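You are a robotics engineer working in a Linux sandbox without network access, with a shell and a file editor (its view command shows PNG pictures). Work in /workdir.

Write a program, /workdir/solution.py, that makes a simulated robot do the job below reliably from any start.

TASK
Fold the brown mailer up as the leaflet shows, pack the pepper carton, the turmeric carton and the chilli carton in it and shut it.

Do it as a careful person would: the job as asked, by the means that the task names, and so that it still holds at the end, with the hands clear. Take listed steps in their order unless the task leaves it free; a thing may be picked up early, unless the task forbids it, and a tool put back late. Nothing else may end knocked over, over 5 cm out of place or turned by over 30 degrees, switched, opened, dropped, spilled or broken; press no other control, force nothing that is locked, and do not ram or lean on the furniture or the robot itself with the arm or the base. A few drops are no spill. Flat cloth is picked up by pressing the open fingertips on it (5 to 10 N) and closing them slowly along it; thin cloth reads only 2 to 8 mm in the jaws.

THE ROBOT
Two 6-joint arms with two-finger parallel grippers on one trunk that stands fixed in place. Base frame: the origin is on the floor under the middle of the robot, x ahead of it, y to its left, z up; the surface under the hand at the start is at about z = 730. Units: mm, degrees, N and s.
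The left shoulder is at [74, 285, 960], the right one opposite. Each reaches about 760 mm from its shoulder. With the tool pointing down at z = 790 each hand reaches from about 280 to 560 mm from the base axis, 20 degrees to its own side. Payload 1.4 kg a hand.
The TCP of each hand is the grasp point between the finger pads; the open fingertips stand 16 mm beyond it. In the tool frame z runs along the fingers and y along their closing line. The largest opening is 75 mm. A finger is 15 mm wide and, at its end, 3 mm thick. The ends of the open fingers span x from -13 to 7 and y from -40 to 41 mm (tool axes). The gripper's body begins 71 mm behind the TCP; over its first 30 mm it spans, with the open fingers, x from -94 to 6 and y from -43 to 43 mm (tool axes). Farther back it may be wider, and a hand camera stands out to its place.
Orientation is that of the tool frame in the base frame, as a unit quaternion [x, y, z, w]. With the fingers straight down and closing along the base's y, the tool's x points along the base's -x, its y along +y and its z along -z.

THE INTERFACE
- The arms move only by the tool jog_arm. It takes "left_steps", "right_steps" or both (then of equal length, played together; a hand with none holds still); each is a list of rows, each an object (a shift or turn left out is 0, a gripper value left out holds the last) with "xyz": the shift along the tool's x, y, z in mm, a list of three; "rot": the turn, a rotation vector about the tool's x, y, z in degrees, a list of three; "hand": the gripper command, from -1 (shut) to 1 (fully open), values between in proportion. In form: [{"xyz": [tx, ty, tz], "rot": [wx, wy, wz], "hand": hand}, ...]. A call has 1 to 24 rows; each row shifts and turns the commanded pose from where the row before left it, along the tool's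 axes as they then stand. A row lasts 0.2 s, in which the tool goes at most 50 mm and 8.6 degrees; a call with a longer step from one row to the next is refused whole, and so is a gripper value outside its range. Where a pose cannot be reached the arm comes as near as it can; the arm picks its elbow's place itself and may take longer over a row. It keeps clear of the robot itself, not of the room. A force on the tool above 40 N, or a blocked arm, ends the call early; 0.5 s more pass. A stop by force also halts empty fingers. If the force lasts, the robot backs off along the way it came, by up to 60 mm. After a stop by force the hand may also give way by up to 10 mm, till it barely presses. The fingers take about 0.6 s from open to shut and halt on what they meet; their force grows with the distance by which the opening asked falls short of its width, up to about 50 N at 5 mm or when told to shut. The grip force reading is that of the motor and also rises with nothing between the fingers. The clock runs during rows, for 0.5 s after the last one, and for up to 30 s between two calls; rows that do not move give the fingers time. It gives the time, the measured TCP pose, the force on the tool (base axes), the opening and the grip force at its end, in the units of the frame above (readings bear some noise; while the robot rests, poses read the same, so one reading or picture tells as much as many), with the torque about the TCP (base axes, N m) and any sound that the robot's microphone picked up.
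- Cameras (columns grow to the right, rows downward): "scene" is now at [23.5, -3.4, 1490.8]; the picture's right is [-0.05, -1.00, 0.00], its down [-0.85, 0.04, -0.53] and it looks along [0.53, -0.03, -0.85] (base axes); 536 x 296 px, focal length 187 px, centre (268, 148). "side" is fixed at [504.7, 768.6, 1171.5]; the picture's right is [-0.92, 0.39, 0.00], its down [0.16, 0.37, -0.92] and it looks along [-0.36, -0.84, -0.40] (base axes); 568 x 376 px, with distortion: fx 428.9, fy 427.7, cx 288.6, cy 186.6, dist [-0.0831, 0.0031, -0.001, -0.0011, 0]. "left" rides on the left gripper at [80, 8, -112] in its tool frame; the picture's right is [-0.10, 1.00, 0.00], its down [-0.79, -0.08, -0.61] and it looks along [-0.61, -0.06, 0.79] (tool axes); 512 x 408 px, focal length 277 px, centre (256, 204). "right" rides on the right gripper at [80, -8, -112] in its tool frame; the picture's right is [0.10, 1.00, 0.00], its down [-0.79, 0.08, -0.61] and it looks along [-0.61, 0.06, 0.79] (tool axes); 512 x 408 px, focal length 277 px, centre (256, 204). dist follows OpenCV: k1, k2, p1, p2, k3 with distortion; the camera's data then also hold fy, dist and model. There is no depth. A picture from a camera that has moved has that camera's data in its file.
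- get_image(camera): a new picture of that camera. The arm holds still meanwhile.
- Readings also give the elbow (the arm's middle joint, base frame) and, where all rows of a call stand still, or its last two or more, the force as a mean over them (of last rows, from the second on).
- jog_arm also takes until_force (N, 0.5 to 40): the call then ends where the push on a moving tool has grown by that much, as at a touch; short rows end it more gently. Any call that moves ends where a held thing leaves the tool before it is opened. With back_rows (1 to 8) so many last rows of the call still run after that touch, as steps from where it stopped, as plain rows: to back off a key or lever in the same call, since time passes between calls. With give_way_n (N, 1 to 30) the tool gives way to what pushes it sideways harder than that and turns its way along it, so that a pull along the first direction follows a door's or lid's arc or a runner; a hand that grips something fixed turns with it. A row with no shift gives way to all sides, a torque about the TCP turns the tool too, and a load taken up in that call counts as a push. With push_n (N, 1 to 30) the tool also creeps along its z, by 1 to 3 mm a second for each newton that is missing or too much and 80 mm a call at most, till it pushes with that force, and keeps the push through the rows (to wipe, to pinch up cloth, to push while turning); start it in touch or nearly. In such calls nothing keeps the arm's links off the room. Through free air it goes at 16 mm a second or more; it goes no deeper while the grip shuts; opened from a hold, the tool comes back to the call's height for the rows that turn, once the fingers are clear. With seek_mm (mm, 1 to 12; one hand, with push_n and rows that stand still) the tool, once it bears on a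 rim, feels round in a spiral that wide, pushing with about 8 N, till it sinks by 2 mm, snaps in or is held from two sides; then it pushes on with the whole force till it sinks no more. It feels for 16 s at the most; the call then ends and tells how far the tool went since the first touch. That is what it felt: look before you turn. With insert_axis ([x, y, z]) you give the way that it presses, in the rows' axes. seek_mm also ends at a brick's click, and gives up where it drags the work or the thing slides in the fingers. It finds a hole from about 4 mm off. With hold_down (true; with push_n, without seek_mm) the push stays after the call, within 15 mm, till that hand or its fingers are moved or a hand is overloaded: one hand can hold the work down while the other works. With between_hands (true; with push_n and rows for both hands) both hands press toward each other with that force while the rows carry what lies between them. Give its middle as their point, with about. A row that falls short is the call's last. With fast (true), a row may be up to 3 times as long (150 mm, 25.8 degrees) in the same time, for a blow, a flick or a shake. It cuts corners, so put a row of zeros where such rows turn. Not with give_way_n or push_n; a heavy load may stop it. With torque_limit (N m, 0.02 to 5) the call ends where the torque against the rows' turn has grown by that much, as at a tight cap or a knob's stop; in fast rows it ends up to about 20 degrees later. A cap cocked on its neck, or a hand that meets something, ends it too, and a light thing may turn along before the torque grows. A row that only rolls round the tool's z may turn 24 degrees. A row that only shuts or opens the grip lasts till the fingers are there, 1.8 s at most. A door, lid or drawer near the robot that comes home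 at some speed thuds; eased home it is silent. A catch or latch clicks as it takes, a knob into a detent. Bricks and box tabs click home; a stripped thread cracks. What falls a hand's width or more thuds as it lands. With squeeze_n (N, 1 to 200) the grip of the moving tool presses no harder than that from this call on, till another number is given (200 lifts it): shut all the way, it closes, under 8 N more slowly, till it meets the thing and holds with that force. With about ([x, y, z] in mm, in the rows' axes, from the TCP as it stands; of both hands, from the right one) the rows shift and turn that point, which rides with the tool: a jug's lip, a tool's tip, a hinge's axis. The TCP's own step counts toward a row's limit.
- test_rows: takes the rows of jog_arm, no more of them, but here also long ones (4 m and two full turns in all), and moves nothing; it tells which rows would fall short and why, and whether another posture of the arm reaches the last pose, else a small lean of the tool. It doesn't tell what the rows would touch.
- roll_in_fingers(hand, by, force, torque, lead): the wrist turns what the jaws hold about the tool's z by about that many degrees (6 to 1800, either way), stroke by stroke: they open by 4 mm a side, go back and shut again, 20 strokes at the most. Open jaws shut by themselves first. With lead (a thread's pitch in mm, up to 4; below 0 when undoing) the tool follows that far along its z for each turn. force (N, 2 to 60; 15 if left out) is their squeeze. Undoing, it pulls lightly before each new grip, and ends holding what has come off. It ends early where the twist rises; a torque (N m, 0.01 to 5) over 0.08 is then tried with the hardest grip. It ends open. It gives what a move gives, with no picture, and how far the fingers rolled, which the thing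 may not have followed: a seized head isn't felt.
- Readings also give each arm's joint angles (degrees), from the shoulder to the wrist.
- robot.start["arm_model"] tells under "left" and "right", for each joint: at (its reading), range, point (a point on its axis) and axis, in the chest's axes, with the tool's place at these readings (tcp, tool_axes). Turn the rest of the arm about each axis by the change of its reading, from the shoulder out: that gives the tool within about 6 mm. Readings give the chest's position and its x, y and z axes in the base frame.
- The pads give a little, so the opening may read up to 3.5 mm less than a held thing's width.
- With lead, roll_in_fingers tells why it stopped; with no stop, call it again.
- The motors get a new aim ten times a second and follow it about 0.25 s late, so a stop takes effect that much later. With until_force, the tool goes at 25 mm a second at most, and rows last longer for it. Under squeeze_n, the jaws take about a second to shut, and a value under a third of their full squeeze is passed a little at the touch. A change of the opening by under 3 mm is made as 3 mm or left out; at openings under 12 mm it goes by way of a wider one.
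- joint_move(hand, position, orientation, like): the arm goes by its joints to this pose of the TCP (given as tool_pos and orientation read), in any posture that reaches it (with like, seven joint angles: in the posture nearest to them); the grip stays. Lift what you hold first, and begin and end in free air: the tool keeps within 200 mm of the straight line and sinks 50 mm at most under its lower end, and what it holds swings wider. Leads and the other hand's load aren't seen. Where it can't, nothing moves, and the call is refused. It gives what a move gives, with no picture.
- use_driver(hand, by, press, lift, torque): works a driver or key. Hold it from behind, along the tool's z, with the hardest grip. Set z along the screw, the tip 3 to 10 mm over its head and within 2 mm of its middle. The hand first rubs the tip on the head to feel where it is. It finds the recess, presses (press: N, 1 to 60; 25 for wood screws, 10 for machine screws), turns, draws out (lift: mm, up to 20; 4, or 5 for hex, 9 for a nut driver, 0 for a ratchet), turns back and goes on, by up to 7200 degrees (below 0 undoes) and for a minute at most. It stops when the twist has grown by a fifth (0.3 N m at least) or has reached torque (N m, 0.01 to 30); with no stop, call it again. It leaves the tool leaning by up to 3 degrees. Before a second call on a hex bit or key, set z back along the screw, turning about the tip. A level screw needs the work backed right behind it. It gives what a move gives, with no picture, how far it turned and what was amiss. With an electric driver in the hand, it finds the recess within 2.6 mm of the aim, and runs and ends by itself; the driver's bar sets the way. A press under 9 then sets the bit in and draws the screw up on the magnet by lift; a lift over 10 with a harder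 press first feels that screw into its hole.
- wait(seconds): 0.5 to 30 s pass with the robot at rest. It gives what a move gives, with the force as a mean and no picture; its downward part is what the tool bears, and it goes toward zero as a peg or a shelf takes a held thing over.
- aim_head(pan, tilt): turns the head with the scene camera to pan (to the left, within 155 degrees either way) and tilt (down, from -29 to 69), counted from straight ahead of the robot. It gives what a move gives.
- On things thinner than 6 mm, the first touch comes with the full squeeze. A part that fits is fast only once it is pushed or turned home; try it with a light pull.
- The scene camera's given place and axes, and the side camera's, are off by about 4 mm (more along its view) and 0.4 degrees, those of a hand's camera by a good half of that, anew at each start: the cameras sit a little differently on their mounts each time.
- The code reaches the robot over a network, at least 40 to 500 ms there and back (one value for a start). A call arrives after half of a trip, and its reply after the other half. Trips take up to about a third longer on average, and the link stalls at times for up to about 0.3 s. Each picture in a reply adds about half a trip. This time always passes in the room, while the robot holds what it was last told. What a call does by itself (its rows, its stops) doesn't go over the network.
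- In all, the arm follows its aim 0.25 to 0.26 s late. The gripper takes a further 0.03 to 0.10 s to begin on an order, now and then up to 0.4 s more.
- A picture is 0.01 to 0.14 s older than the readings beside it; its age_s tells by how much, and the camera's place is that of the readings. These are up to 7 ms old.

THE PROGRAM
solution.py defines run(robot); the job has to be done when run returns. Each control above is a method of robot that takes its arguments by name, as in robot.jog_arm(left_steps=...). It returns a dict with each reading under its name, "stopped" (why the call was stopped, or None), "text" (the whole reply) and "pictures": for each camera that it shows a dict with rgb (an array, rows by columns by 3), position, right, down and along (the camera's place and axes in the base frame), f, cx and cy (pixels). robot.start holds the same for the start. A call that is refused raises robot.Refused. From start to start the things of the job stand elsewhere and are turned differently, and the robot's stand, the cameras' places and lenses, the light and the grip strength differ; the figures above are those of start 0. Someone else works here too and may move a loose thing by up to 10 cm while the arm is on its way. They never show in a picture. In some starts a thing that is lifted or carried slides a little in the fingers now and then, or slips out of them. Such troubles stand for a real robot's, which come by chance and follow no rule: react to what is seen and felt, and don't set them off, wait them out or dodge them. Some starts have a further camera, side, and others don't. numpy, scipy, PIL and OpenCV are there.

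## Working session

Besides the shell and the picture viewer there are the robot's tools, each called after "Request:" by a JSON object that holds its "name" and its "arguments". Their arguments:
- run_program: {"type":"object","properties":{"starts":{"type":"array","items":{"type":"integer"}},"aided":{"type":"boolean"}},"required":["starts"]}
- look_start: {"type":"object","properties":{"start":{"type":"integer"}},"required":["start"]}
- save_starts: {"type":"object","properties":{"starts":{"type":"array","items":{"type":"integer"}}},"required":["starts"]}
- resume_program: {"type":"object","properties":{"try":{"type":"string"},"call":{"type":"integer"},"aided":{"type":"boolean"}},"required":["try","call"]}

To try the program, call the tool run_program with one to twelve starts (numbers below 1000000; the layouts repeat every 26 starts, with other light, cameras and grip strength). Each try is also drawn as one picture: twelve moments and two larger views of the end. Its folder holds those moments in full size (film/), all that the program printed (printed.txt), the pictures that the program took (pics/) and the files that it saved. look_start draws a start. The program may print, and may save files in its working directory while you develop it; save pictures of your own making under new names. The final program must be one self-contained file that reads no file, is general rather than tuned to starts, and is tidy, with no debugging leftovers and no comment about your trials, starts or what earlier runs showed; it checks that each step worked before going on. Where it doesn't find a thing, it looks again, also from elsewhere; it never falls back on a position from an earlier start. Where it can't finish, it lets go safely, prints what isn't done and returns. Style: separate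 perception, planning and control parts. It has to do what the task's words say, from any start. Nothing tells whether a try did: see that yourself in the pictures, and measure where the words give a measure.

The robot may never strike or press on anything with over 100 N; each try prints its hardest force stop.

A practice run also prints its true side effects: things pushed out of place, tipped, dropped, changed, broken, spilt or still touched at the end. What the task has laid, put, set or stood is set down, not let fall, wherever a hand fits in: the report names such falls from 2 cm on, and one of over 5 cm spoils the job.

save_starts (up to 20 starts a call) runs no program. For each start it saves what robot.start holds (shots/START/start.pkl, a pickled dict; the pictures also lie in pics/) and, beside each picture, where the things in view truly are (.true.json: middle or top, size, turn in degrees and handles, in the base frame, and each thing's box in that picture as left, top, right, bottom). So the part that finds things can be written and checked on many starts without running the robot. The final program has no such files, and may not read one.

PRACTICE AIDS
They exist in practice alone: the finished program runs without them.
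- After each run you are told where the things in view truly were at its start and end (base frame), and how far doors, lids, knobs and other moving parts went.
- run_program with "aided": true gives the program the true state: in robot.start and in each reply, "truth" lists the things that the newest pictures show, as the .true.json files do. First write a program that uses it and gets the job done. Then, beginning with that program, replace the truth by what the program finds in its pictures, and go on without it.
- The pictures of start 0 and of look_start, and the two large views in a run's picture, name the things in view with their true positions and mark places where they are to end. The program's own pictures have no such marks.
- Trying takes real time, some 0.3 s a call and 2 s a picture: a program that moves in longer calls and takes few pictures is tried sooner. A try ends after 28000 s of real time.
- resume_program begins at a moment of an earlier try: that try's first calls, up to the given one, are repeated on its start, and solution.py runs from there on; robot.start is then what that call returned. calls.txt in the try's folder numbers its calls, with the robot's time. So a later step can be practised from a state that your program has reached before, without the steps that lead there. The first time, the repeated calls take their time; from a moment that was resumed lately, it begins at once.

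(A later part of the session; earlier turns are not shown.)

Request:
{"name": "run_program", "arguments": {"starts": [182,208,159,175,161,164,166,171,172,173,177,179], "aided": true}}

```text
start 182: the program ran to its end; ended at 397 s after 254 calls; force stops 0; side effects: none; picture: runs/057_start182/film.png
truly, at the start (base frame, mm): brown mailer middle [237.0, -30.0, 741.0], turned -90.0 degrees; pepper carton middle [276.0, 310.0, 748.0], turned -164.0 degrees; brown mailer inside top [241.0, -30.0, 742.0], turned -90.0 degrees; turmeric carton middle [217.0, -333.0, 748.0], turned -117.0 degrees; chilli carton middle [354.0, -392.0, 748.0], turned 95.0 degrees; brown mailer left back ear middle [307.0, 73.0, 741.0], turned to 0.0 degrees (shut 90.0, open 0.0); brown mailer left outer wall middle [237.0, 82.0, 741.0], turned to 0.0 degrees (shut 90.0, open 0.0); brown mailer back wall middle [309.0, -30.0, 741.0], turned to -0.0 degrees (shut 90.0, open 0.0); brown mailer left wall top middle [237.0, 110.0, 741.0], turned to -0.0 degrees (shut 90.0, open 0.0); sample parcel work board middle [305.0, -30.0, 735.0], turned -90.0 degrees; brown mailer left inner wall middle [237.0, 138.0, 741.0], turned to -0.0 degrees (shut 90.0, open 0.0); brown mailer left lid wing middle [381.0, 66.0, 741.0], turned to 0.0 degrees (shut 90.0, open 0.0); brown mailer left front ear middle [167.0, 73.0, 741.0], turned to -0.0 degrees (shut 90.0, open 0.0); brown mailer lid middle [380.0, -30.0, 741.0], turned to -0.0 degrees (shut 90.0, open 0.0); brown mailer front wall middle [165.0, -30.0, 741.0], turned to 0.0 degrees (shut 90.0, open 0.0); brown mailer right inner wall middle [237.0, -198.0, 741.0], turned to -0.0 degrees (shut 90.0, open 0.0)
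truly, at the end (base frame, mm): brown mailer middle [293.0, -61.0, 741.0], turned 10.0 degrees; pepper carton middle [352.0, 324.0, 748.0], turned -169.0 degrees; brown mailer inside top [293.0, -58.0, 742.0], turned 10.0 degrees; turmeric carton middle [217.0, -333.0, 748.0], turned -117.0 degrees; chilli carton middle [354.0, -392.0, 748.0], turned 95.0 degrees; brown mailer front wall middle [306.0, -130.0, 750.0], turned to 20.8 degrees (shut 90.0, open 0.0); brown mailer back wall middle [281.0, 9.0, 741.0], turned to -0.8 degrees (shut 90.0, open 0.0); brown mailer lid middle [268.0, 79.0, 741.0], turned to 0.5 degrees (shut 90.0, open 0.0); brown mailer left front ear middle [204.0, -147.0, 750.0], turned to 0.1 degrees (shut 90.0, open 0.0); sample parcel work board middle [305.0, -30.0, 735.0], turned -90.0 degrees; brown mailer left lid wing middle [173.0, 63.0, 741.0], turned to 0.3 degrees (shut 90.0, open 0.0); brown mailer right lid wing middle [363.0, 97.0, 741.0], turned to 0.0 degrees (shut 90.0, open 0.0); brown mailer tuck flap middle [256.0, 146.0, 741.0], turned to 0.5 degrees (shut 90.0, open 0.0); brown mailer right back ear middle [382.0, 26.0, 741.0], turned to 0.1 degrees (shut 90.0, open 0.0); brown mailer left back ear middle [180.0, -11.0, 741.0], turned to 0.3 degrees (shut 90.0, open 0.0); brown mailer left outer wall middle [183.0, -81.0, 741.0], turned to 0.0 degrees (shut 90.0, open 0.0)
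truly, parts that move: brown mailer left back ear turns from 90 (shut) to 0 (open) degrees: 0 at the start, 0 to 0.3 on the way, 0.3 at the end; brown mailer left outer wall turns from 90 (shut) to 0 (open) degrees: 0 at the start, 0 to 0.1 on the way, 0 at the end; brown mailer back wall turns from 90 (shut) to 0 (open) degrees: -0 at the start, -1.4 to 0.2 on the way, -0.8 at the end; brown mailer left wall top turns from 90 (shut) to 0 (open) degrees: -0 at the start, -0 to 0.1 on the way, 0.1 at the end; brown mailer left inner wall turns from 90 (shut) to 0 (open) degrees: -0 at the start, -0 to -0 on the way, 0 at the end; brown mailer left lid wing turns from 90 (shut) to 0 (open) degrees: 0 at the start, -0.1 to 0.4 on the way, 0.3 at the end; brown mailer left front ear turns from 90 (shut) to 0 (open) degrees: -0 at the start, -5.3 to 0.2 on the way, 0.1 at the end; brown mailer lid turns from 90 (shut) to 0 (open) degrees: -0 at the start, -0 to 0.9 on the way, 0.5 at the end
#0 0s looking for the blank
#11 14s folding the front wall up
#106 173s lifting the lid
While laying the blank straight: left hand out of reach, approached as far as the arm can.
While laying the blank straight: left hand out of reach, approached as far as the arm can.
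While laying the blank straight: left hand out of reach, approached as far as the arm can.
While laying the blank straight: left hand out of reach, approached as far as the arm can.
While laying the blank straight: left hand out of reach, approached as far as the arm can.
While laying the blank straight: left hand out of reach, approached as far as the arm can.
While laying the blank straight: left hand out of reach, approached as far as the arm can.
While laying the blank straight: left hand out of reach, approached as far as the arm can.
While laying the blank straight: left hand out of reach, approached as far as the arm can.
{'bearL': 0, 'outerL': 0, 'back': -1, 'topL': 0, 'innerL': 0, 'wingL': 0, 'fearL': 0, 'lid': 0, 'front': 21, 'innerR': 0, 'topR': 0, 'outerR': 0, 'bearR': 0, 'fearR': 0, 'wingR': 0, 'tuck': 0}
CRASH ensure:1937 < ensure:2531 < lay_blank:1978 < lift_lid:2065 < action2:2525 < ensure:1932 Failure('laying the blank straight')

start 208: the program ran to its end; ended at 422 s after 261 calls; force stops 0; side effects: none; picture: runs/057_start208/film.png
truly, at the start (base frame, mm): brown mailer middle [237.0, -30.0, 741.0], turned -90.0 degrees; pepper carton middle [276.0, 310.0, 748.0], turned -164.0 degrees; brown mailer inside top [241.0, -30.0, 742.0], turned -90.0 degrees; turmeric carton middle [217.0, -333.0, 748.0], turned -117.0 degrees; chilli carton middle [354.0, -392.0, 748.0], turned 95.0 degrees; brown mailer left back ear middle [307.0, 73.0, 741.0], turned to 0.0 degrees (shut 90.0, open 0.0); brown mailer left outer wall middle [237.0, 82.0, 741.0], turned to 0.0 degrees (shut 90.0, open 0.0); brown mailer left wall top middle [237.0, 110.0, 741.0], turned to -0.0 degrees (shut 90.0, open 0.0); brown mailer left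 inner wall middle [237.0, 138.0, 741.0], turned to -0.0 degrees (shut 90.0, open 0.0); brown mailer right inner wall middle [237.0, -198.0, 741.0], turned to -0.0 degrees (shut 90.0, open 0.0); brown mailer back wall middle [309.0, -30.0, 741.0], turned to -0.0 degrees (shut 90.0, open 0.0); sample parcel work board middle [305.0, -30.0, 735.0], turned -90.0 degrees; brown mailer left front ear middle [167.0, 73.0, 741.0], turned to -0.0 degrees (shut 90.0, open 0.0); brown mailer left lid wing middle [381.0, 66.0, 741.0], turned to 0.0 degrees (shut 90.0, open 0.0); brown mailer right wall top middle [237.0, -170.0, 741.0], turned to -0.0 degrees (shut 90.0, open 0.0); brown mailer right back ear middle [307.0, -133.0, 741.0], turned to 0.0 degrees (shut 90.0, open 0.0)
truly, at the end (base frame, mm): brown mailer middle [268.0, 6.0, 741.0], turned -91.0 degrees; pepper carton middle [361.0, 326.0, 748.0], turned -170.0 degrees; brown mailer inside top [272.0, 6.0, 742.0], turned -91.0 degrees; turmeric carton middle [217.0, -333.0, 748.0], turned -117.0 degrees; chilli carton middle [354.0, -392.0, 748.0], turned 95.0 degrees; brown mailer left front ear middle [217.0, 110.0, 764.0], turned to -1.4 degrees (shut 90.0, open 0.0); brown mailer right front ear middle [212.0, -96.0, 764.0], turned to -0.2 degrees (shut 90.0, open 0.0); brown mailer right lid wing middle [361.0, -91.0, 806.0], turned to 22.5 degrees (shut 90.0, open 0.0); brown mailer tuck flap middle [382.0, 3.0, 870.0], turned to 0.0 degrees (shut 90.0, open 0.0); brown mailer left lid wing middle [379.0, 99.0, 803.0], turned to -19.4 degrees (shut 90.0, open 0.0); brown mailer front wall middle [214.0, 7.0, 765.0], turned to 72.3 degrees (shut 90.0, open 0.0); brown mailer left outer wall middle [271.0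, 118.0, 741.0], turned to 0.0 degrees (shut 90.0, open 0.0); brown mailer right outer wall middle [265.0, -106.0, 741.0], turned to -0.0 degrees (shut 90.0, open 0.0); brown mailer right wall top middle [264.0, -134.0, 741.0], turned to 0.2 degrees (shut 90.0, open 0.0); brown mailer left wall top middle [271.0, 146.0, 741.0], turned to -0.0 degrees (shut 90.0, open 0.0); brown mailer right inner wall middle [264.0, -162.0, 741.0], turned to -0.0 degrees (shut 90.0, open 0.0)
truly, parts that move: brown mailer left back ear turns from 90 (shut) to 0 (open) degrees: 0 at the start, -0.7 to 1.4 on the way, 1.2 at the end; brown mailer left outer wall turns from 90 (shut) to 0 (open) degrees: 0 at the start, 0 to 2.8 on the way, 0 at the end; brown mailer left wall top turns from 90 (shut) to 0 (open) degrees: -0 at the start, -0 to 6 on the way, -0 at the end; brown mailer left inner wall turns from 90 (shut) to 0 (open) degrees: -0 at the start, -0 to 0.7 on the way, 0 at the end; brown mailer right inner wall turns from 90 (shut) to 0 (open) degrees: -0 at the start, -0 to 0.1 on the way, -0 at the end; brown mailer back wall turns from 90 (shut) to 0 (open) degrees: -0 at the start, -0.2 to 48.4 on the way, 20.4 at the end; brown mailer left front ear turns from 90 (shut) to 0 (open) degrees: -0 at the start, -9.7 to 0.1 on the way, -1.4 at the end; brown mailer left lid wing turns from 90 (shut) to 0 (open) degrees: 0 at the start, -41.7 to 0.3 on the way, -19.4 at the end
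#0 0s looking for the blank
#11 13s folding the front wall up
#99 150s lifting the lid
#197 304s lifting the lid
#226 356s lifting the lid
{'bearL': 1, 'outerL': 0, 'topL': 0, 'innerL': 0, 'innerR': 0, 'back': 20, 'fearL': -1, 'wingL': -19, 'topR': 0, 'bearR': -1, 'outerR': 0, 'fearR': 0, 'wingR': 22, 'lid': 112, 'tuck': 0, 'front': 72}
CRASH ensure:1937 < ensure:2531 < work:1950 < EXPERIMENT:2560 < run:2550 Failure('lifting the lid')

start 159: the program ran to its end; ended at 565 s after 313 calls; force stops 0; side effects: none; picture: runs/057_start159/film.png
truly, at the start (base frame, mm): brown mailer middle [472.0, -66.0, 741.0], turned -45.0 degrees; pepper carton middle [310.0, 218.0, 748.0], turned -2.0 degrees; brown mailer inside top [474.0, -63.0, 742.0], turned -45.0 degrees; turmeric carton middle [591.0, -317.0, 748.0], turned 116.0 degrees; chilli carton middle [670.0, -124.0, 748.0], turned 160.0 degrees; brown mailer left inner wall middle [353.0, 53.0, 741.0], turned to -0.0 degrees (shut 90.0, open 0.0); brown mailer left wall top middle [372.0, 33.0, 741.0], turned to -0.0 degrees (shut 90.0, open 0.0); brown mailer left outer wall middle [392.0, 13.0, 741.0], turned to 0.0 degrees (shut 90.0, open 0.0); brown mailer left back ear middle [448.0, 57.0, 741.0], turned to 0.0 degrees (shut 90.0, open 0.0); brown mailer left front ear middle [349.0, -43.0, 741.0], turned to -0.0 degrees (shut 90.0, open 0.0); brown mailer left lid wing middle [505.0, 104.0, 741.0], turned to 0.0 degrees (shut 90.0, open 0.0); brown mailer front wall middle [421.0, -116.0, 741.0], turned to 0.0 degrees (shut 90.0, open 0.0); brown mailer right front ear middle [495.0, -188.0, 741.0], turned to -0.0 degrees (shut 90.0, open 0.0); brown mailer back wall middle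 [523.0, -15.0, 741.0], turned to -0.0 degrees (shut 90.0, open 0.0); sample parcel work board middle [520.0, -18.0, 735.0], turned -45.0 degrees; brown mailer lid middle [573.0, 35.0, 741.0], turned to -0.0 degrees (shut 90.0, open 0.0)
truly, at the end (base frame, mm): brown mailer middle [395.0, 3.0, 741.0], turned -93.0 degrees; pepper carton middle [404.0, 37.0, 750.0], turned 85.0 degrees; brown mailer inside top [399.0, 3.0, 742.0], turned -93.0 degrees; turmeric carton middle [405.0, -3.0, 750.0], turned 85.0 degrees; chilli carton middle [404.0, -42.0, 750.0], turned 85.0 degrees; brown mailer right wall top middle [391.0, -81.0, 793.0], turned to 89.3 degrees (shut 90.0, open 0.0); brown mailer left wall top middle [399.0, 87.0, 793.0], turned to 90.5 degrees (shut 90.0, open 0.0); brown mailer right front ear middle [364.0, -79.0, 766.0], turned to 89.4 degrees (shut 90.0, open 0.0); brown mailer right lid wing middle [391.0, -70.0, 774.0], turned to 103.3 degrees (shut 90.0, open 0.0); brown mailer left front ear middle [372.0, 88.0, 766.0], turned to 89.4 degrees (shut 90.0, open 0.0); brown mailer right inner wall middle [391.0, -78.0, 768.0], turned to 89.9 degrees (shut 90.0, open 0.0); brown mailer right outer wall middle [391.0, -83.0, 767.0], turned to 89.5 degrees (shut 90.0, open 0.0); brown mailer left lid wing middle [397.0, 80.0, 774.0], turned to 92.6 degrees (shut 90.0, open 0.0); brown mailer lid middle [395.0, 3.0, 793.0], turned to 88.9 degrees (shut 90.0, open 0.0); brown mailer left outer wall middle [399.0, 89.0, 767.0], turned to 89.5 degrees (shut 90.0, open 0.0); brown mailer left inner wall middle [399.0, 84.0, 768.0], turned to 88.7 degrees (shut 90.0, open 0.0)
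truly, parts that move: brown mailer left inner wall turns from 90 (shut) to 0 (open) degrees: -0 at the start, -0 to 109.5 on the way, 88.7 at the end; brown mailer left wall top turns from 90 (shut) to 0 (open) degrees: -0 at the start, -0.9 to 100.6 on the way, 90.5 at the end; brown mailer left outer wall turns from 90 (shut) to 0 (open) degrees: 0 at the start, -0.1 to 90.5 on the way, 89.5 at the end; brown mailer left back ear turns from 90 (shut) to 0 (open) degrees: 0 at the start, -41.3 to 172 on the way, 89.4 at the end; brown mailer left front ear turns from 90 (shut) to 0 (open) degrees: -0 at the start, -0.1 to 172 on the way, 89.4 at the end; brown mailer left lid wing turns from 90 (shut) to 0 (open) degrees: 0 at the start, -7.1 to 172 on the way, 92.6 at the end; brown mailer front wall turns from 90 (shut) to 0 (open) degrees: 0 at the start, 0 to 144.5 on the way, 89 at the end; brown mailer right front ear turns from 90 (shut) to 0 (open) degrees: -0 at the start, -11.8 to 172 on the way, 89.4 at the end
#0 0s looking for the blank
#11 13s folding the front wall up
#69 99s lifting the lid
#88 137s folding the back wall up
#98 164s folding the ears in
#113 194s folding the ears in
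#120 208s folding the ears in
#136 237s folding the ears in
#143 251s rolling the side walls in
#167 300s rolling the side walls in
#190 342s packing the pepper carton
#207 373s packing the turmeric carton
#224 405s packing the chilli carton
#250 449s pushing the cartons together
#260 464s shutting the lid
{'innerL': 89, 'topL': 90, 'outerL': 90, 'bearL': 89, 'fearL': 89, 'wingL': 93, 'front': 89, 'fearR': 89, 'back': 92, 'lid': 89, 'outerR': 90, 'topR': 89, 'innerR': 90, 'bearR': 89, 'wingR': 103, 'tuck': 91}
ALL DONE 561.2

start 175: the program ran to its end; ended at 591 s after 309 calls; force stops 0; side effects: none; picture: runs/057_start175/film.png
truly, at the start (base frame, mm): brown mailer middle [401.0, -66.0, 741.0], turned -45.0 degrees; pepper carton middle [339.0, 158.0, 748.0], turned 103.0 degrees; brown mailer inside top [404.0, -63.0, 742.0], turned -45.0 degrees; turmeric carton middle [580.0, -308.0, 748.0], turned 59.0 degrees; chilli carton middle [676.0, -245.0, 748.0], turned -128.0 degrees; brown mailer front wall middle [350.0, -116.0, 741.0], turned to 0.0 degrees (shut 90.0, open 0.0); brown mailer right front ear middle [424.0, -188.0, 741.0], turned to -0.0 degrees (shut 90.0, open 0.0); brown mailer left inner wall middle [282.0, 53.0, 741.0], turned to -0.0 degrees (shut 90.0, open 0.0); brown mailer left wall top middle [302.0, 33.0, 741.0], turned to -0.0 degrees (shut 90.0, open 0.0); brown mailer right outer wall middle [480.0, -145.0, 741.0], turned to 0.0 degrees (shut 90.0, open 0.0); brown mailer left outer wall middle [322.0, 13.0, 741.0], turned to 0.0 degrees (shut 90.0, open 0.0); brown mailer right wall top middle [500.0, -165.0, 741.0], turned to -0.0 degrees (shut 90.0, open 0.0); brown mailer left front ear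 middle [278.0, -43.0, 741.0], turned to -0.0 degrees (shut 90.0, open 0.0); brown mailer right inner wall middle [520.0, -185.0, 741.0], turned to -0.0 degrees (shut 90.0, open 0.0); brown mailer left back ear middle [378.0, 57.0, 741.0], turned to 0.0 degrees (shut 90.0, open 0.0); brown mailer right back ear middle [523.0, -89.0, 741.0], turned to 0.0 degrees (shut 90.0, open 0.0)
truly, at the end (base frame, mm): brown mailer middle [378.0, -22.0, 741.0], turned -94.0 degrees; pepper carton middle [394.0, 20.0, 750.0], turned 85.0 degrees; brown mailer inside top [382.0, -22.0, 742.0], turned -94.0 degrees; turmeric carton middle [389.0, -20.0, 750.0], turned 85.0 degrees; chilli carton middle [386.0, -59.0, 750.0], turned -95.0 degrees; brown mailer right wall top middle [372.0, -106.0, 793.0], turned to 89.2 degrees (shut 90.0, open 0.0); brown mailer left wall top middle [384.0, 61.0, 793.0], turned to 89.6 degrees (shut 90.0, open 0.0); brown mailer right front ear middle [345.0, -104.0, 766.0], turned to 89.4 degrees (shut 90.0, open 0.0); brown mailer right lid wing middle [372.0, -95.0, 774.0], turned to 103.3 degrees (shut 90.0, open 0.0); brown mailer left front ear middle [357.0, 63.0, 766.0], turned to 89.4 degrees (shut 90.0, open 0.0); brown mailer left lid wing middle [383.0, 54.0, 773.0], turned to 93.1 degrees (shut 90.0, open 0.0); brown mailer right inner wall middle [372.0, -103.0, 768.0], turned to 90.0 degrees (shut 90.0, open 0.0); brown mailer right outer wall middle [372.0, -108.0, 767.0], turned to 89.5 degrees (shut 90.0, open 0.0); brown mailer left inner wall middle [384.0, 59.0, 768.0], turned to 89.6 degrees (shut 90.0, open 0.0); brown mailer left outer wall middle [384.0, 64.0, 767.0], turned to 89.5 degrees (shut 90.0, open 0.0); brown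 mailer lid middle [378.0, -22.0, 792.0], turned to 89.5 degrees (shut 90.0, open 0.0)
truly, parts that move: brown mailer front wall turns from 90 (shut) to 0 (open) degrees: 0 at the start, 0 to 147.9 on the way, 89 at the end; brown mailer right front ear turns from 90 (shut) to 0 (open) degrees: -0 at the start, -19.3 to 172 on the way, 89.4 at the end; brown mailer left inner wall turns from 90 (shut) to 0 (open) degrees: -0 at the start, -0 to 112.3 on the way, 89.6 at the end; brown mailer left wall top turns from 90 (shut) to 0 (open) degrees: -0 at the start, -1.1 to 101 on the way, 89.6 at the end; brown mailer right outer wall turns from 90 (shut) to 0 (open) degrees: 0 at the start, 0 to 90.5 on the way, 89.5 at the end; brown mailer left outer wall turns from 90 (shut) to 0 (open) degrees: 0 at the start, -0.1 to 90.5 on the way, 89.5 at the end; brown mailer right wall top turns from 90 (shut) to 0 (open) degrees: -0 at the start, -0 to 99.6 on the way, 89.2 at the end; brown mailer left front ear turns from 90 (shut) to 0 (open) degrees: -0 at the start, -10.7 to 171.7 on the way, 89.4 at the end
#0 0s looking for the blank
#11 14s folding the front wall up
#65 98s lifting the lid
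#84 142s folding the back wall up
#94 170s folding the ears in
#109 201s folding the ears in
#116 215s folding the ears in
#132 246s folding the ears in
#139 260s rolling the side walls in
#164 311s rolling the side walls in
#187 356s packing the pepper carton
#215 406s packing the turmeric carton
#232 440s packing the chilli carton
#258 487s pushing the cartons together
#268 502s shutting the lid
{'front': 89, 'fearR': 89, 'innerL': 90, 'topL': 90, 'outerR': 90, 'outerL': 90, 'topR': 89, 'fearL': 89, 'innerR': 90, 'bearL': 89, 'bearR': 89, 'wingL': 93, 'back': 92, 'lid': 90, 'wingR': 103, 'tuck': 90}
ALL DONE 586.8

start 161: the program ran to its end; ended at 711 s after 337 calls; force stops 0; side effects: none; picture: runs/057_start161/film.png
truly, at the start (base frame, mm): brown mailer middle [441.0, 36.0, 741.0], turned -25.0 degrees; pepper carton middle [312.0, 301.0, 748.0], turned -17.0 degrees; brown mailer inside top [442.0, 40.0, 742.0], turned -25.0 degrees; turmeric carton middle [615.0, -208.0, 748.0], turned -98.0 degrees; chilli carton middle [750.0, -226.0, 748.0], turned 1.0 degrees; brown mailer left wall top middle [313.0, 96.0, 741.0], turned to -0.0 degrees (shut 90.0, open 0.0); brown mailer left inner wall middle [288.0, 107.0, 741.0], turned to -0.0 degrees (shut 90.0, open 0.0); brown mailer left outer wall middle [339.0, 84.0, 741.0], turned to 0.0 degrees (shut 90.0, open 0.0); brown mailer left back ear middle [377.0, 143.0, 741.0], turned to 0.0 degrees (shut 90.0, open 0.0); brown mailer left front ear middle [317.0, 16.0, 741.0], turned to -0.0 degrees (shut 90.0, open 0.0); brown mailer left lid wing middle [414.0, 207.0, 741.0], turned to 0.0 degrees (shut 90.0, open 0.0); brown mailer back wall middle [471.0, 101.0, 741.0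], turned to -0.0 degrees (shut 90.0, open 0.0); brown mailer front wall middle [410.0, -29.0, 741.0], turned to 0.0 degrees (shut 90.0, open 0.0); brown mailer lid middle [501.0, 166.0, 741.0], turned to -0.0 degrees (shut 90.0, open 0.0); sample parcel work board middle [520.0, 53.0, 735.0], turned -45.0 degrees; brown mailer tuck flap middle [530.0, 227.0, 741.0], turned to -0.0 degrees (shut 90.0, open 0.0)
truly, at the end (base frame, mm): brown mailer middle [395.0, 46.0, 741.0], turned -91.0 degrees; pepper carton middle [404.0, 82.0, 750.0], turned -93.0 degrees; brown mailer inside top [399.0, 46.0, 742.0], turned -91.0 degrees; turmeric carton middle [405.0, 41.0, 750.0], turned -93.0 degrees; chilli carton middle [402.0, 1.0, 750.0], turned -93.0 degrees; brown mailer right wall top middle [394.0, -37.0, 793.0], turned to 89.1 degrees (shut 90.0, open 0.0); brown mailer left wall top middle [397.0, 130.0, 793.0], turned to 91.1 degrees (shut 90.0, open 0.0); brown mailer right front ear middle [367.0, -37.0, 766.0], turned to 89.4 degrees (shut 90.0, open 0.0); brown mailer left front ear middle [370.0, 130.0, 766.0], turned to 89.4 degrees (shut 90.0, open 0.0); brown mailer right lid wing middle [394.0, -27.0, 772.0], turned to 103.3 degrees (shut 90.0, open 0.0); brown mailer left lid wing middle [396.0, 123.0, 772.0], turned to 93.3 degrees (shut 90.0, open 0.0); brown mailer right inner wall middle [394.0, -34.0, 768.0], turned to 90.1 degrees (shut 90.0, open 0.0); brown mailer right outer wall middle [394.0, -40.0, 767.0], turned to 89.5 degrees (shut 90.0, open 0.0); brown mailer left outer wall middle [397.0, 132.0, 767.0], turned to 89.5 degrees (shut 90.0, open 0.0); brown mailer left inner wall middle [397.0, 127.0, 768.0], turned to 88.1 degrees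 (shut 90.0, open 0.0); brown mailer lid middle [395.0, 46.0, 791.0], turned to 91.1 degrees (shut 90.0, open 0.0)
truly, parts that move: brown mailer left wall top turns from 90 (shut) to 0 (open) degrees: -0 at the start, -1.1 to 101.9 on the way, 91.1 at the end; brown mailer left inner wall turns from 90 (shut) to 0 (open) degrees: -0 at the start, -0 to 110.8 on the way, 88.1 at the end; brown mailer left outer wall turns from 90 (shut) to 0 (open) degrees: 0 at the start, -0.1 to 90.5 on the way, 89.5 at the end; brown mailer left back ear turns from 90 (shut) to 0 (open) degrees: 0 at the start, -36.4 to 172 on the way, 89.4 at the end; brown mailer left front ear turns from 90 (shut) to 0 (open) degrees: -0 at the start, -4.3 to 172 on the way, 89.4 at the end; brown mailer left lid wing turns from 90 (shut) to 0 (open) degrees: 0 at the start, -8.7 to 172 on the way, 93.3 at the end; brown mailer back wall turns from 90 (shut) to 0 (open) degrees: -0 at the start, -0.1 to 155.1 on the way, 91.5 at the end; brown mailer front wall turns from 90 (shut) to 0 (open) degrees: 0 at the start, 0 to 145.6 on the way, 89 at the end
#0 0s looking for the blank
#11 16s folding the front wall up
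#79 136s lifting the lid
#99 183s folding the back wall up
#109 214s folding the ears in
#124 248s folding the ears in
#131 264s folding the ears in
#147 299s folding the ears in
#154 315s rolling the side walls in
#178 369s rolling the side walls in
#201 418s packing the pepper carton
#218 455s packing the turmeric carton
#236 495s packing the chilli carton
#274 572s pushing the cartons together
#284 590s shutting the lid
{'topL': 91, 'innerL': 88, 'outerL': 90, 'bearL': 89, 'fearL': 89, 'wingL': 93, 'back': 92, 'front': 89, 'lid': 91, 'tuck': 88, 'fearR': 89, 'outerR': 90, 'topR': 89, 'innerR': 90, 'bearR': 89, 'wingR': 103}
ALL DONE 705.5

start 164: the program ran to its end; ended at 577 s after 320 calls; force stops 0; side effects: none; picture: runs/057_start164/film.png
truly, at the start (base frame, mm): brown mailer middle [472.0, 5.0, 741.0], turned -45.0 degrees; pepper carton middle [339.0, 243.0, 748.0], turned -136.0 degrees; brown mailer inside top [474.0, 8.0, 742.0], turned -45.0 degrees; turmeric carton middle [742.0, -218.0, 748.0], turned 161.0 degrees; chilli carton middle [639.0, -236.0, 748.0], turned 69.0 degrees; brown mailer left inner wall middle [353.0, 124.0, 741.0], turned to -0.0 degrees (shut 90.0, open 0.0); brown mailer left wall top middle [372.0, 104.0, 741.0], turned to -0.0 degrees (shut 90.0, open 0.0); brown mailer left outer wall middle [392.0, 84.0, 741.0], turned to 0.0 degrees (shut 90.0, open 0.0); brown mailer left front ear middle [349.0, 28.0, 741.0], turned to -0.0 degrees (shut 90.0, open 0.0); brown mailer left back ear middle [448.0, 127.0, 741.0], turned to 0.0 degrees (shut 90.0, open 0.0); brown mailer front wall middle [421.0, -46.0, 741.0], turned to 0.0 degrees (shut 90.0, open 0.0); brown mailer right front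 ear middle [495.0, -118.0, 741.0], turned to -0.0 degrees (shut 90.0, open 0.0); brown mailer left lid wing middle [505.0, 175.0, 741.0], turned to 0.0 degrees (shut 90.0, open 0.0); brown mailer back wall middle [523.0, 56.0, 741.0], turned to -0.0 degrees (shut 90.0, open 0.0); sample parcel work board middle [520.0, 53.0, 735.0], turned -45.0 degrees; brown mailer right outer wall middle [551.0, -74.0, 741.0], turned to 0.0 degrees (shut 90.0, open 0.0)
truly, at the end (base frame, mm): brown mailer middle [399.0, 50.0, 741.0], turned -92.0 degrees; pepper carton middle [412.0, 88.0, 750.0], turned -94.0 degrees; brown mailer inside top [403.0, 50.0, 742.0], turned -92.0 degrees; turmeric carton middle [410.0, 50.0, 750.0], turned 86.0 degrees; chilli carton middle [405.0, 11.0, 750.0], turned 86.0 degrees; brown mailer left wall top middle [402.0, 134.0, 793.0], turned to 89.1 degrees (shut 90.0, open 0.0); brown mailer right wall top middle [397.0, -33.0, 793.0], turned to 88.3 degrees (shut 90.0, open 0.0); brown mailer left front ear middle [375.0, 135.0, 766.0], turned to 89.4 degrees (shut 90.0, open 0.0); brown mailer left lid wing middle [401.0, 127.0, 774.0], turned to 92.7 degrees (shut 90.0, open 0.0); brown mailer right lid wing middle [396.0, -23.0, 774.0], turned to 103.3 degrees (shut 90.0, open 0.0); brown mailer right front ear middle [370.0, -32.0, 766.0], turned to 89.4 degrees (shut 90.0, open 0.0); brown mailer left inner wall middle [402.0, 131.0, 768.0], turned to 90.1 degrees (shut 90.0, open 0.0); brown mailer left outer wall middle [402.0, 136.0, 767.0], turned to 89.5 degrees (shut 90.0, open 0.0); brown mailer right inner wall middle [397.0, -30.0, 768.0], turned to 90.9 degrees (shut 90.0, open 0.0); brown mailer right outer wall middle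 [397.0, -36.0, 767.0], turned to 89.5 degrees (shut 90.0, open 0.0); brown mailer lid middle [399.0, 50.0, 793.0], turned to 88.8 degrees (shut 90.0, open 0.0)
truly, parts that move: brown mailer left inner wall turns from 90 (shut) to 0 (open) degrees: -0 at the start, -0 to 111.3 on the way, 90.1 at the end; brown mailer left wall top turns from 90 (shut) to 0 (open) degrees: -0 at the start, -0.8 to 100.5 on the way, 89.1 at the end; brown mailer left outer wall turns from 90 (shut) to 0 (open) degrees: 0 at the start, -0.1 to 90.5 on the way, 89.5 at the end; brown mailer left front ear turns from 90 (shut) to 0 (open) degrees: -0 at the start, -0.1 to 172 on the way, 89.4 at the end; brown mailer left back ear turns from 90 (shut) to 0 (open) degrees: 0 at the start, -33.7 to 172 on the way, 89.4 at the end; brown mailer front wall turns from 90 (shut) to 0 (open) degrees: 0 at the start, 0 to 144.1 on the way, 89 at the end; brown mailer right front ear turns from 90 (shut) to 0 (open) degrees: -0 at the start, -10.8 to 172 on the way, 89.4 at the end; brown mailer left lid wing turns from 90 (shut) to 0 (open) degrees: 0 at the start, -8.1 to 172 on the way, 92.7 at the end
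#0 0s looking for the blank
#11 13s folding the front wall up
#67 94s lifting the lid
#86 133s folding the back wall up
#96 160s folding the ears in
#111 191s folding the ears in
#118 204s folding the ears in
#134 234s folding the ears in
#141 248s rolling the side walls in
#165 296s rolling the side walls in
#188 337s packing the pepper carton
#205 369s packing the turmeric carton
#240 431s packing the chilli carton
#257 462s pushing the cartons together
#267 477s shutting the lid
{'innerL': 90, 'topL': 89, 'outerL': 90, 'fearL': 89, 'bearL': 89, 'front': 89, 'fearR': 89, 'wingL': 93, 'back': 92, 'outerR': 90, 'topR': 88, 'lid': 89, 'innerR': 91, 'bearR': 89, 'wingR': 103, 'tuck': 91}
ALL DONE 574.0

start 166: the program ran to its end; ended at 691 s after 340 calls; force stops 0; side effects: none; picture: runs/057_start166/film.png
truly, at the start (base frame, mm): brown mailer middle [400.0, 29.0, 741.0], turned -171.0 degrees; pepper carton middle [184.0, 120.0, 748.0], turned -130.0 degrees; brown mailer inside top [400.0, 25.0, 742.0], turned -171.0 degrees; turmeric carton middle [544.0, -255.0, 748.0], turned 122.0 degrees; chilli carton middle [629.0, -329.0, 748.0], turned 107.0 degrees; brown mailer right front ear middle [287.0, 83.0, 741.0], turned to -0.0 degrees (shut 90.0, open 0.0); brown mailer right wall top middle [261.0, 8.0, 741.0], turned to -0.0 degrees (shut 90.0, open 0.0); brown mailer right outer wall middle [289.0, 12.0, 741.0], turned to 0.0 degrees (shut 90.0, open 0.0); brown mailer right inner wall middle [234.0, 4.0, 741.0], turned to -0.0 degrees (shut 90.0, open 0.0); brown mailer front wall middle [389.0, 100.0, 741.0], turned to 0.0 degrees (shut 90.0, open 0.0); brown mailer right back ear middle [308.0, -56.0, 741.0], turned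 to 0.0 degrees (shut 90.0, open 0.0); brown mailer back wall middle [410.0, -42.0, 741.0], turned to -0.0 degrees (shut 90.0, open 0.0); sample parcel work board middle [449.0, -18.0, 735.0], turned -45.0 degrees; brown mailer left front ear middle [491.0, 114.0, 741.0], turned to -0.0 degrees (shut 90.0, open 0.0); brown mailer right lid wing middle [326.0, -128.0, 741.0], turned to 0.0 degrees (shut 90.0, open 0.0); brown mailer left outer wall middle [510.0, 46.0, 741.0], turned to 0.0 degrees (shut 90.0, open 0.0)
truly, at the end (base frame, mm): brown mailer middle [378.0, -27.0, 741.0], turned -93.0 degrees; turmeric carton middle [389.0, -27.0, 750.0], turned 85.0 degrees; chilli carton middle [381.0, -66.0, 750.0], turned 85.0 degrees; brown mailer right wall top middle [373.0, -111.0, 793.0], turned to 86.9 degrees (shut 90.0, open 0.0); brown mailer left wall top middle [383.0, 56.0, 793.0], turned to 91.1 degrees (shut 90.0, open 0.0); brown mailer right front ear middle [347.0, -109.0, 766.0], turned to 89.4 degrees (shut 90.0, open 0.0); brown mailer left front ear middle [356.0, 58.0, 766.0], turned to 89.4 degrees (shut 90.0, open 0.0); brown mailer right lid wing middle [374.0, -100.0, 772.0], turned to 103.3 degrees (shut 90.0, open 0.0); brown mailer left lid wing middle [383.0, 49.0, 772.0], turned to 93.3 degrees (shut 90.0, open 0.0); brown mailer right inner wall middle [374.0, -108.0, 768.0], turned to 92.3 degrees (shut 90.0, open 0.0); brown mailer right outer wall middle [373.0, -113.0, 767.0], turned to 89.5 degrees (shut 90.0, open 0.0); brown mailer left inner wall middle [383.0, 53.0, 768.0], turned to 88.1 degrees (shut 90.0, open 0.0); brown mailer left outer wall middle [383.0, 59.0, 767.0], turned to 89.5 degrees (shut 90.0, open 0.0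); brown mailer lid middle [378.0, -27.0, 791.0], turned to 91.1 degrees (shut 90.0, open 0.0); brown mailer left back ear middle [409.0, 55.0, 765.0], turned to 89.4 degrees (shut 90.0, open 0.0); brown mailer front wall middle [332.0, -25.0, 767.0], turned to 89.0 degrees (shut 90.0, open 0.0)
truly, parts that move: brown mailer right front ear turns from 90 (shut) to 0 (open) degrees: -0 at the start, -16.2 to 172 on the way, 89.4 at the end; brown mailer right wall top turns from 90 (shut) to 0 (open) degrees: -0 at the start, -0 to 99 on the way, 86.9 at the end; brown mailer right outer wall turns from 90 (shut) to 0 (open) degrees: 0 at the start, 0 to 90.5 on the way, 89.5 at the end; brown mailer right inner wall turns from 90 (shut) to 0 (open) degrees: -0 at the start, -0 to 114.9 on the way, 92.3 at the end; brown mailer front wall turns from 90 (shut) to 0 (open) degrees: 0 at the start, 0 to 146.6 on the way, 89 at the end; brown mailer right back ear turns from 90 (shut) to 0 (open) degrees: 0 at the start, -36.2 to 166.7 on the way, 89.4 at the end; brown mailer back wall turns from 90 (shut) to 0 (open) degrees: -0 at the start, -0.1 to 155.1 on the way, 91.5 at the end; brown mailer left front ear turns from 90 (shut) to 0 (open) degrees: -0 at the start, -6.6 to 172 on the way, 89.4 at the end
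#0 0s looking for the blank
#11 16s folding the front wall up
#79 132s lifting the lid
#98 176s folding the back wall up
#108 206s folding the ears in
#123 241s folding the ears in
#130 256s folding the ears in
#146 289s folding the ears in
#153 303s rolling the side walls in
#177 356s rolling the side walls in
#200 403s packing the pepper carton
#242 488s packing the turmeric carton
#260 526s packing the chilli carton
#277 561s pushing the cartons together
#287 578s shutting the lid
{'fearR': 89, 'topR': 87, 'outerR': 90, 'innerR': 92, 'front': 89, 'bearR': 89, 'back': 92, 'fearL': 89, 'wingR': 103, 'outerL': 90, 'tuck': 88, 'lid': 91, 'wingL': 93, 'bearL': 89, 'topL': 91, 'innerL': 88}
ALL DONE 686.0

start 171: the program ran to its end; ended at 613 s after 326 calls; force stops 0; side effects: none; picture: runs/057_start171/film.png
truly, at the start (base frame, mm): brown mailer middle [366.0, -30.0, 741.0], turned -45.0 degrees; pepper carton middle [209.0, 223.0, 748.0], turned 76.0 degrees; brown mailer inside top [368.0, -28.0, 742.0], turned -45.0 degrees; turmeric carton middle [601.0, -270.0, 748.0], turned 161.0 degrees; chilli carton middle [641.0, -203.0, 748.0], turned -148.0 degrees; brown mailer left back ear middle [342.0, 92.0, 741.0], turned to 0.0 degrees (shut 90.0, open 0.0); brown mailer left outer wall middle [286.0, 49.0, 741.0], turned to 0.0 degrees (shut 90.0, open 0.0); brown mailer left wall top middle [266.0, 69.0, 741.0], turned to -0.0 degrees (shut 90.0, open 0.0); brown mailer left inner wall middle [247.0, 88.0, 741.0], turned to -0.0 degrees (shut 90.0, open 0.0); brown mailer left lid wing middle [399.0, 139.0, 741.0], turned to 0.0 degrees (shut 90.0, open 0.0); brown mailer back wall middle [417.0, 21.0, 741.0], turned to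 -0.0 degrees (shut 90.0, open 0.0); sample parcel work board middle [414.0, 18.0, 735.0], turned -45.0 degrees; brown mailer left front ear middle [243.0, -7.0, 741.0], turned to -0.0 degrees (shut 90.0, open 0.0); brown mailer lid middle [467.0, 71.0, 741.0], turned to -0.0 degrees (shut 90.0, open 0.0); brown mailer right front ear middle [389.0, -153.0, 741.0], turned to -0.0 degrees (shut 90.0, open 0.0); brown mailer front wall middle [315.0, -81.0, 741.0], turned to 0.0 degrees (shut 90.0, open 0.0)
truly, at the end (base frame, mm): brown mailer middle [377.0, -21.0, 741.0], turned -93.0 degrees; pepper carton middle [390.0, 19.0, 750.0], turned 87.0 degrees; brown mailer inside top [381.0, -21.0, 742.0], turned -93.0 degrees; turmeric carton middle [383.0, -20.0, 750.0], turned 87.0 degrees; chilli carton middle [376.0, -60.0, 750.0], turned 88.0 degrees; brown mailer right wall top middle [372.0, -105.0, 793.0], turned to 89.4 degrees (shut 90.0, open 0.0); brown mailer left wall top middle [381.0, 62.0, 793.0], turned to 91.3 degrees (shut 90.0, open 0.0); brown mailer right front ear middle [345.0, -103.0, 766.0], turned to 89.4 degrees (shut 90.0, open 0.0); brown mailer left front ear middle [355.0, 64.0, 766.0], turned to 89.4 degrees (shut 90.0, open 0.0); brown mailer right lid wing middle [372.0, -94.0, 772.0], turned to 103.3 degrees (shut 90.0, open 0.0); brown mailer left lid wing middle [381.0, 55.0, 772.0], turned to 93.3 degrees (shut 90.0, open 0.0); brown mailer right inner wall middle [372.0, -102.0, 768.0], turned to 89.8 degrees (shut 90.0, open 0.0); brown mailer right outer wall middle [372.0, -107.0, 767.0], turned to 89.5 degrees (shut 90.0, open 0.0); brown mailer left outer wall middle [382.0, 65.0, 767.0], turned to 89.5 degrees (shut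 90.0, open 0.0); brown mailer left inner wall middle [381.0, 60.0, 768.0], turned to 87.9 degrees (shut 90.0, open 0.0); brown mailer lid middle [376.0, -21.0, 791.0], turned to 91.2 degrees (shut 90.0, open 0.0)
truly, parts that move: brown mailer left back ear turns from 90 (shut) to 0 (open) degrees: 0 at the start, -37.3 to 172 on the way, 89.4 at the end; brown mailer left outer wall turns from 90 (shut) to 0 (open) degrees: 0 at the start, -0.2 to 90.5 on the way, 89.5 at the end; brown mailer left wall top turns from 90 (shut) to 0 (open) degrees: -0 at the start, -1 to 102.7 on the way, 91.3 at the end; brown mailer left inner wall turns from 90 (shut) to 0 (open) degrees: -0 at the start, -0 to 109.1 on the way, 87.9 at the end; brown mailer left lid wing turns from 90 (shut) to 0 (open) degrees: 0 at the start, -9.1 to 172 on the way, 93.3 at the end; brown mailer back wall turns from 90 (shut) to 0 (open) degrees: -0 at the start, -0 to 155.4 on the way, 91.5 at the end; brown mailer left front ear turns from 90 (shut) to 0 (open) degrees: -0 at the start, -6.3 to 171.8 on the way, 89.4 at the end; brown mailer lid turns from 90 (shut) to 0 (open) degrees: -0 at the start, -18.6 to 91.2 on the way, 91.2 at the end
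#0 0s looking for the blank
#11 14s folding the front wall up
#63 93s lifting the lid
#83 136s folding the back wall up
#93 165s folding the ears in
#108 198s folding the ears in
#115 212s folding the ears in
#131 244s folding the ears in
#138 258s rolling the side walls in
#162 307s rolling the side walls in
#185 352s packing the pepper carton
#220 409s packing the turmeric carton
#237 443s packing the chilli carton
#263 490s pushing the cartons together
#273 506s shutting the lid
{'bearL': 89, 'outerL': 90, 'topL': 91, 'innerL': 88, 'wingL': 93, 'back': 92, 'fearL': 89, 'lid': 91, 'fearR': 89, 'front': 89, 'innerR': 90, 'topR': 89, 'outerR': 90, 'bearR': 89, 'wingR': 103, 'tuck': 88}
ALL DONE 608.6

start 172: the program ran to its end; ended at 633 s after 297 calls; force stops 0; side effects: none; picture: runs/057_start172/film.png
truly, at the start (base frame, mm): brown mailer middle [401.0, 5.0, 741.0], turned -45.0 degrees; pepper carton middle [242.0, 271.0, 748.0], turned 150.0 degrees; brown mailer inside top [404.0, 8.0, 742.0], turned -45.0 degrees; turmeric carton middle [604.0, -281.0, 748.0], turned -44.0 degrees; chilli carton middle [632.0, -90.0, 748.0], turned -102.0 degrees; brown mailer left inner wall middle [282.0, 124.0, 741.0], turned to -0.0 degrees (shut 90.0, open 0.0); brown mailer left wall top middle [302.0, 104.0, 741.0], turned to -0.0 degrees (shut 90.0, open 0.0); brown mailer front wall middle [350.0, -46.0, 741.0], turned to 0.0 degrees (shut 90.0, open 0.0); brown mailer left outer wall middle [322.0, 84.0, 741.0], turned to 0.0 degrees (shut 90.0, open 0.0); brown mailer left front ear middle [278.0, 28.0, 741.0], turned to -0.0 degrees (shut 90.0, open 0.0); brown mailer right front ear middle [424.0, -117.0, 741.0], turned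 to -0.0 degrees (shut 90.0, open 0.0); brown mailer left back ear middle [378.0, 128.0, 741.0], turned to 0.0 degrees (shut 90.0, open 0.0); brown mailer right outer wall middle [480.0, -74.0, 741.0], turned to 0.0 degrees (shut 90.0, open 0.0); brown mailer right wall top middle [500.0, -94.0, 741.0], turned to -0.0 degrees (shut 90.0, open 0.0); brown mailer left lid wing middle [434.0, 175.0, 741.0], turned to 0.0 degrees (shut 90.0, open 0.0); brown mailer back wall middle [452.0, 56.0, 741.0], turned to -0.0 degrees (shut 90.0, open 0.0)
truly, at the end (base frame, mm): brown mailer middle [388.0, 5.0, 741.0], turned -93.0 degrees; pepper carton middle [401.0, 50.0, 750.0], turned 85.0 degrees; brown mailer inside top [392.0, 5.0, 742.0], turned -93.0 degrees; turmeric carton middle [396.0, 11.0, 750.0], turned -94.0 degrees; chilli carton middle [394.0, -30.0, 750.0], turned -94.0 degrees; brown mailer right wall top middle [384.0, -79.0, 793.0], turned to 90.1 degrees (shut 90.0, open 0.0); brown mailer left wall top middle [392.0, 89.0, 793.0], turned to 90.7 degrees (shut 90.0, open 0.0); brown mailer left front ear middle [365.0, 90.0, 766.0], turned to 89.4 degrees (shut 90.0, open 0.0); brown mailer right front ear middle [357.0, -77.0, 766.0], turned to 89.4 degrees (shut 90.0, open 0.0); brown mailer right lid wing middle [384.0, -68.0, 772.0], turned to 103.3 degrees (shut 90.0, open 0.0); brown mailer left lid wing middle [391.0, 81.0, 772.0], turned to 94.0 degrees (shut 90.0, open 0.0); brown mailer right inner wall middle [384.0, -76.0, 768.0], turned to 89.1 degrees (shut 90.0, open 0.0); brown mailer right outer wall middle [384.0, -81.0, 767.0], turned to 89.5 degrees (shut 90.0, open 0.0); brown mailer left inner wall middle [392.0, 86.0, 768.0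], turned to 88.5 degrees (shut 90.0, open 0.0); brown mailer left outer wall middle [392.0, 91.0, 767.0], turned to 89.5 degrees (shut 90.0, open 0.0); brown mailer lid middle [388.0, 5.0, 791.0], turned to 91.2 degrees (shut 90.0, open 0.0)
truly, parts that move: brown mailer left inner wall turns from 90 (shut) to 0 (open) degrees: -0 at the start, -0 to 111.2 on the way, 88.5 at the end; brown mailer left wall top turns from 90 (shut) to 0 (open) degrees: -0 at the start, -1 to 103.4 on the way, 90.7 at the end; brown mailer front wall turns from 90 (shut) to 0 (open) degrees: 0 at the start, 0 to 146.3 on the way, 89 at the end; brown mailer left outer wall turns from 90 (shut) to 0 (open) degrees: 0 at the start, -0.1 to 90.5 on the way, 89.5 at the end; brown mailer left front ear turns from 90 (shut) to 0 (open) degrees: -0 at the start, -4.6 to 171.8 on the way, 89.4 at the end; brown mailer right front ear turns from 90 (shut) to 0 (open) degrees: -0 at the start, -15.1 to 172 on the way, 89.4 at the end; brown mailer left back ear turns from 90 (shut) to 0 (open) degrees: 0 at the start, -40.1 to 172 on the way, 89.4 at the end; brown mailer right outer wall turns from 90 (shut) to 0 (open) degrees: 0 at the start, 0 to 90.5 on the way, 89.5 at the end
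#0 0s looking for the blank
#11 16s folding the front wall up
#64 109s lifting the lid
#83 153s folding the back wall up
#93 184s folding the ears in
#108 220s folding the ears in
#115 235s folding the ears in
#131 270s folding the ears in
#138 286s rolling the side walls in
#162 340s rolling the side walls in
#185 388s packing the pepper carton
#211 440s packing the turmeric carton
#228 479s packing the chilli carton
#246 516s pushing the cartons together
#256 534s shutting the lid
{'innerL': 88, 'topL': 91, 'front': 89, 'outerL': 90, 'fearL': 89, 'fearR': 89, 'bearL': 89, 'outerR': 90, 'topR': 90, 'wingL': 94, 'back': 92, 'lid': 91, 'bearR': 89, 'wingR': 103, 'innerR': 89, 'tuck': 88}
ALL DONE 627.5

start 173: the program ran to its end; ended at 726 s after 344 calls; force stops 0; side effects: none; picture: runs/057_start173/film.png
truly, at the start (base frame, mm): brown mailer middle [348.0, -14.0, 741.0], turned -45.0 degrees; pepper carton middle [234.0, 255.0, 748.0], turned 75.0 degrees; brown mailer inside top [351.0, -11.0, 742.0], turned -45.0 degrees; turmeric carton middle [630.0, -144.0, 748.0], turned 52.0 degrees; chilli carton middle [526.0, -233.0, 748.0], turned 124.0 degrees; brown mailer left back ear middle [324.0, 109.0, 741.0], turned to 0.0 degrees (shut 90.0, open 0.0); brown mailer left lid wing middle [381.0, 156.0, 741.0], turned to 0.0 degrees (shut 90.0, open 0.0); brown mailer left outer wall middle [268.0, 65.0, 741.0], turned to 0.0 degrees (shut 90.0, open 0.0); brown mailer left wall top middle [248.0, 85.0, 741.0], turned to -0.0 degrees (shut 90.0, open 0.0); brown mailer left inner wall middle [229.0, 105.0, 741.0], turned to -0.0 degrees (shut 90.0, open 0.0); sample parcel work board middle [365.0, 63.0, 735.0], turned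 -45.0 degrees; brown mailer back wall middle [399.0, 38.0, 741.0], turned to -0.0 degrees (shut 90.0, open 0.0); brown mailer lid middle [449.0, 88.0, 741.0], turned to -0.0 degrees (shut 90.0, open 0.0); brown mailer left front ear middle [225.0, 9.0, 741.0], turned to -0.0 degrees (shut 90.0, open 0.0); brown mailer tuck flap middle [496.0, 136.0, 741.0], turned to -0.0 degrees (shut 90.0, open 0.0); brown mailer front wall middle [298.0, -65.0, 741.0], turned to 0.0 degrees (shut 90.0, open 0.0)
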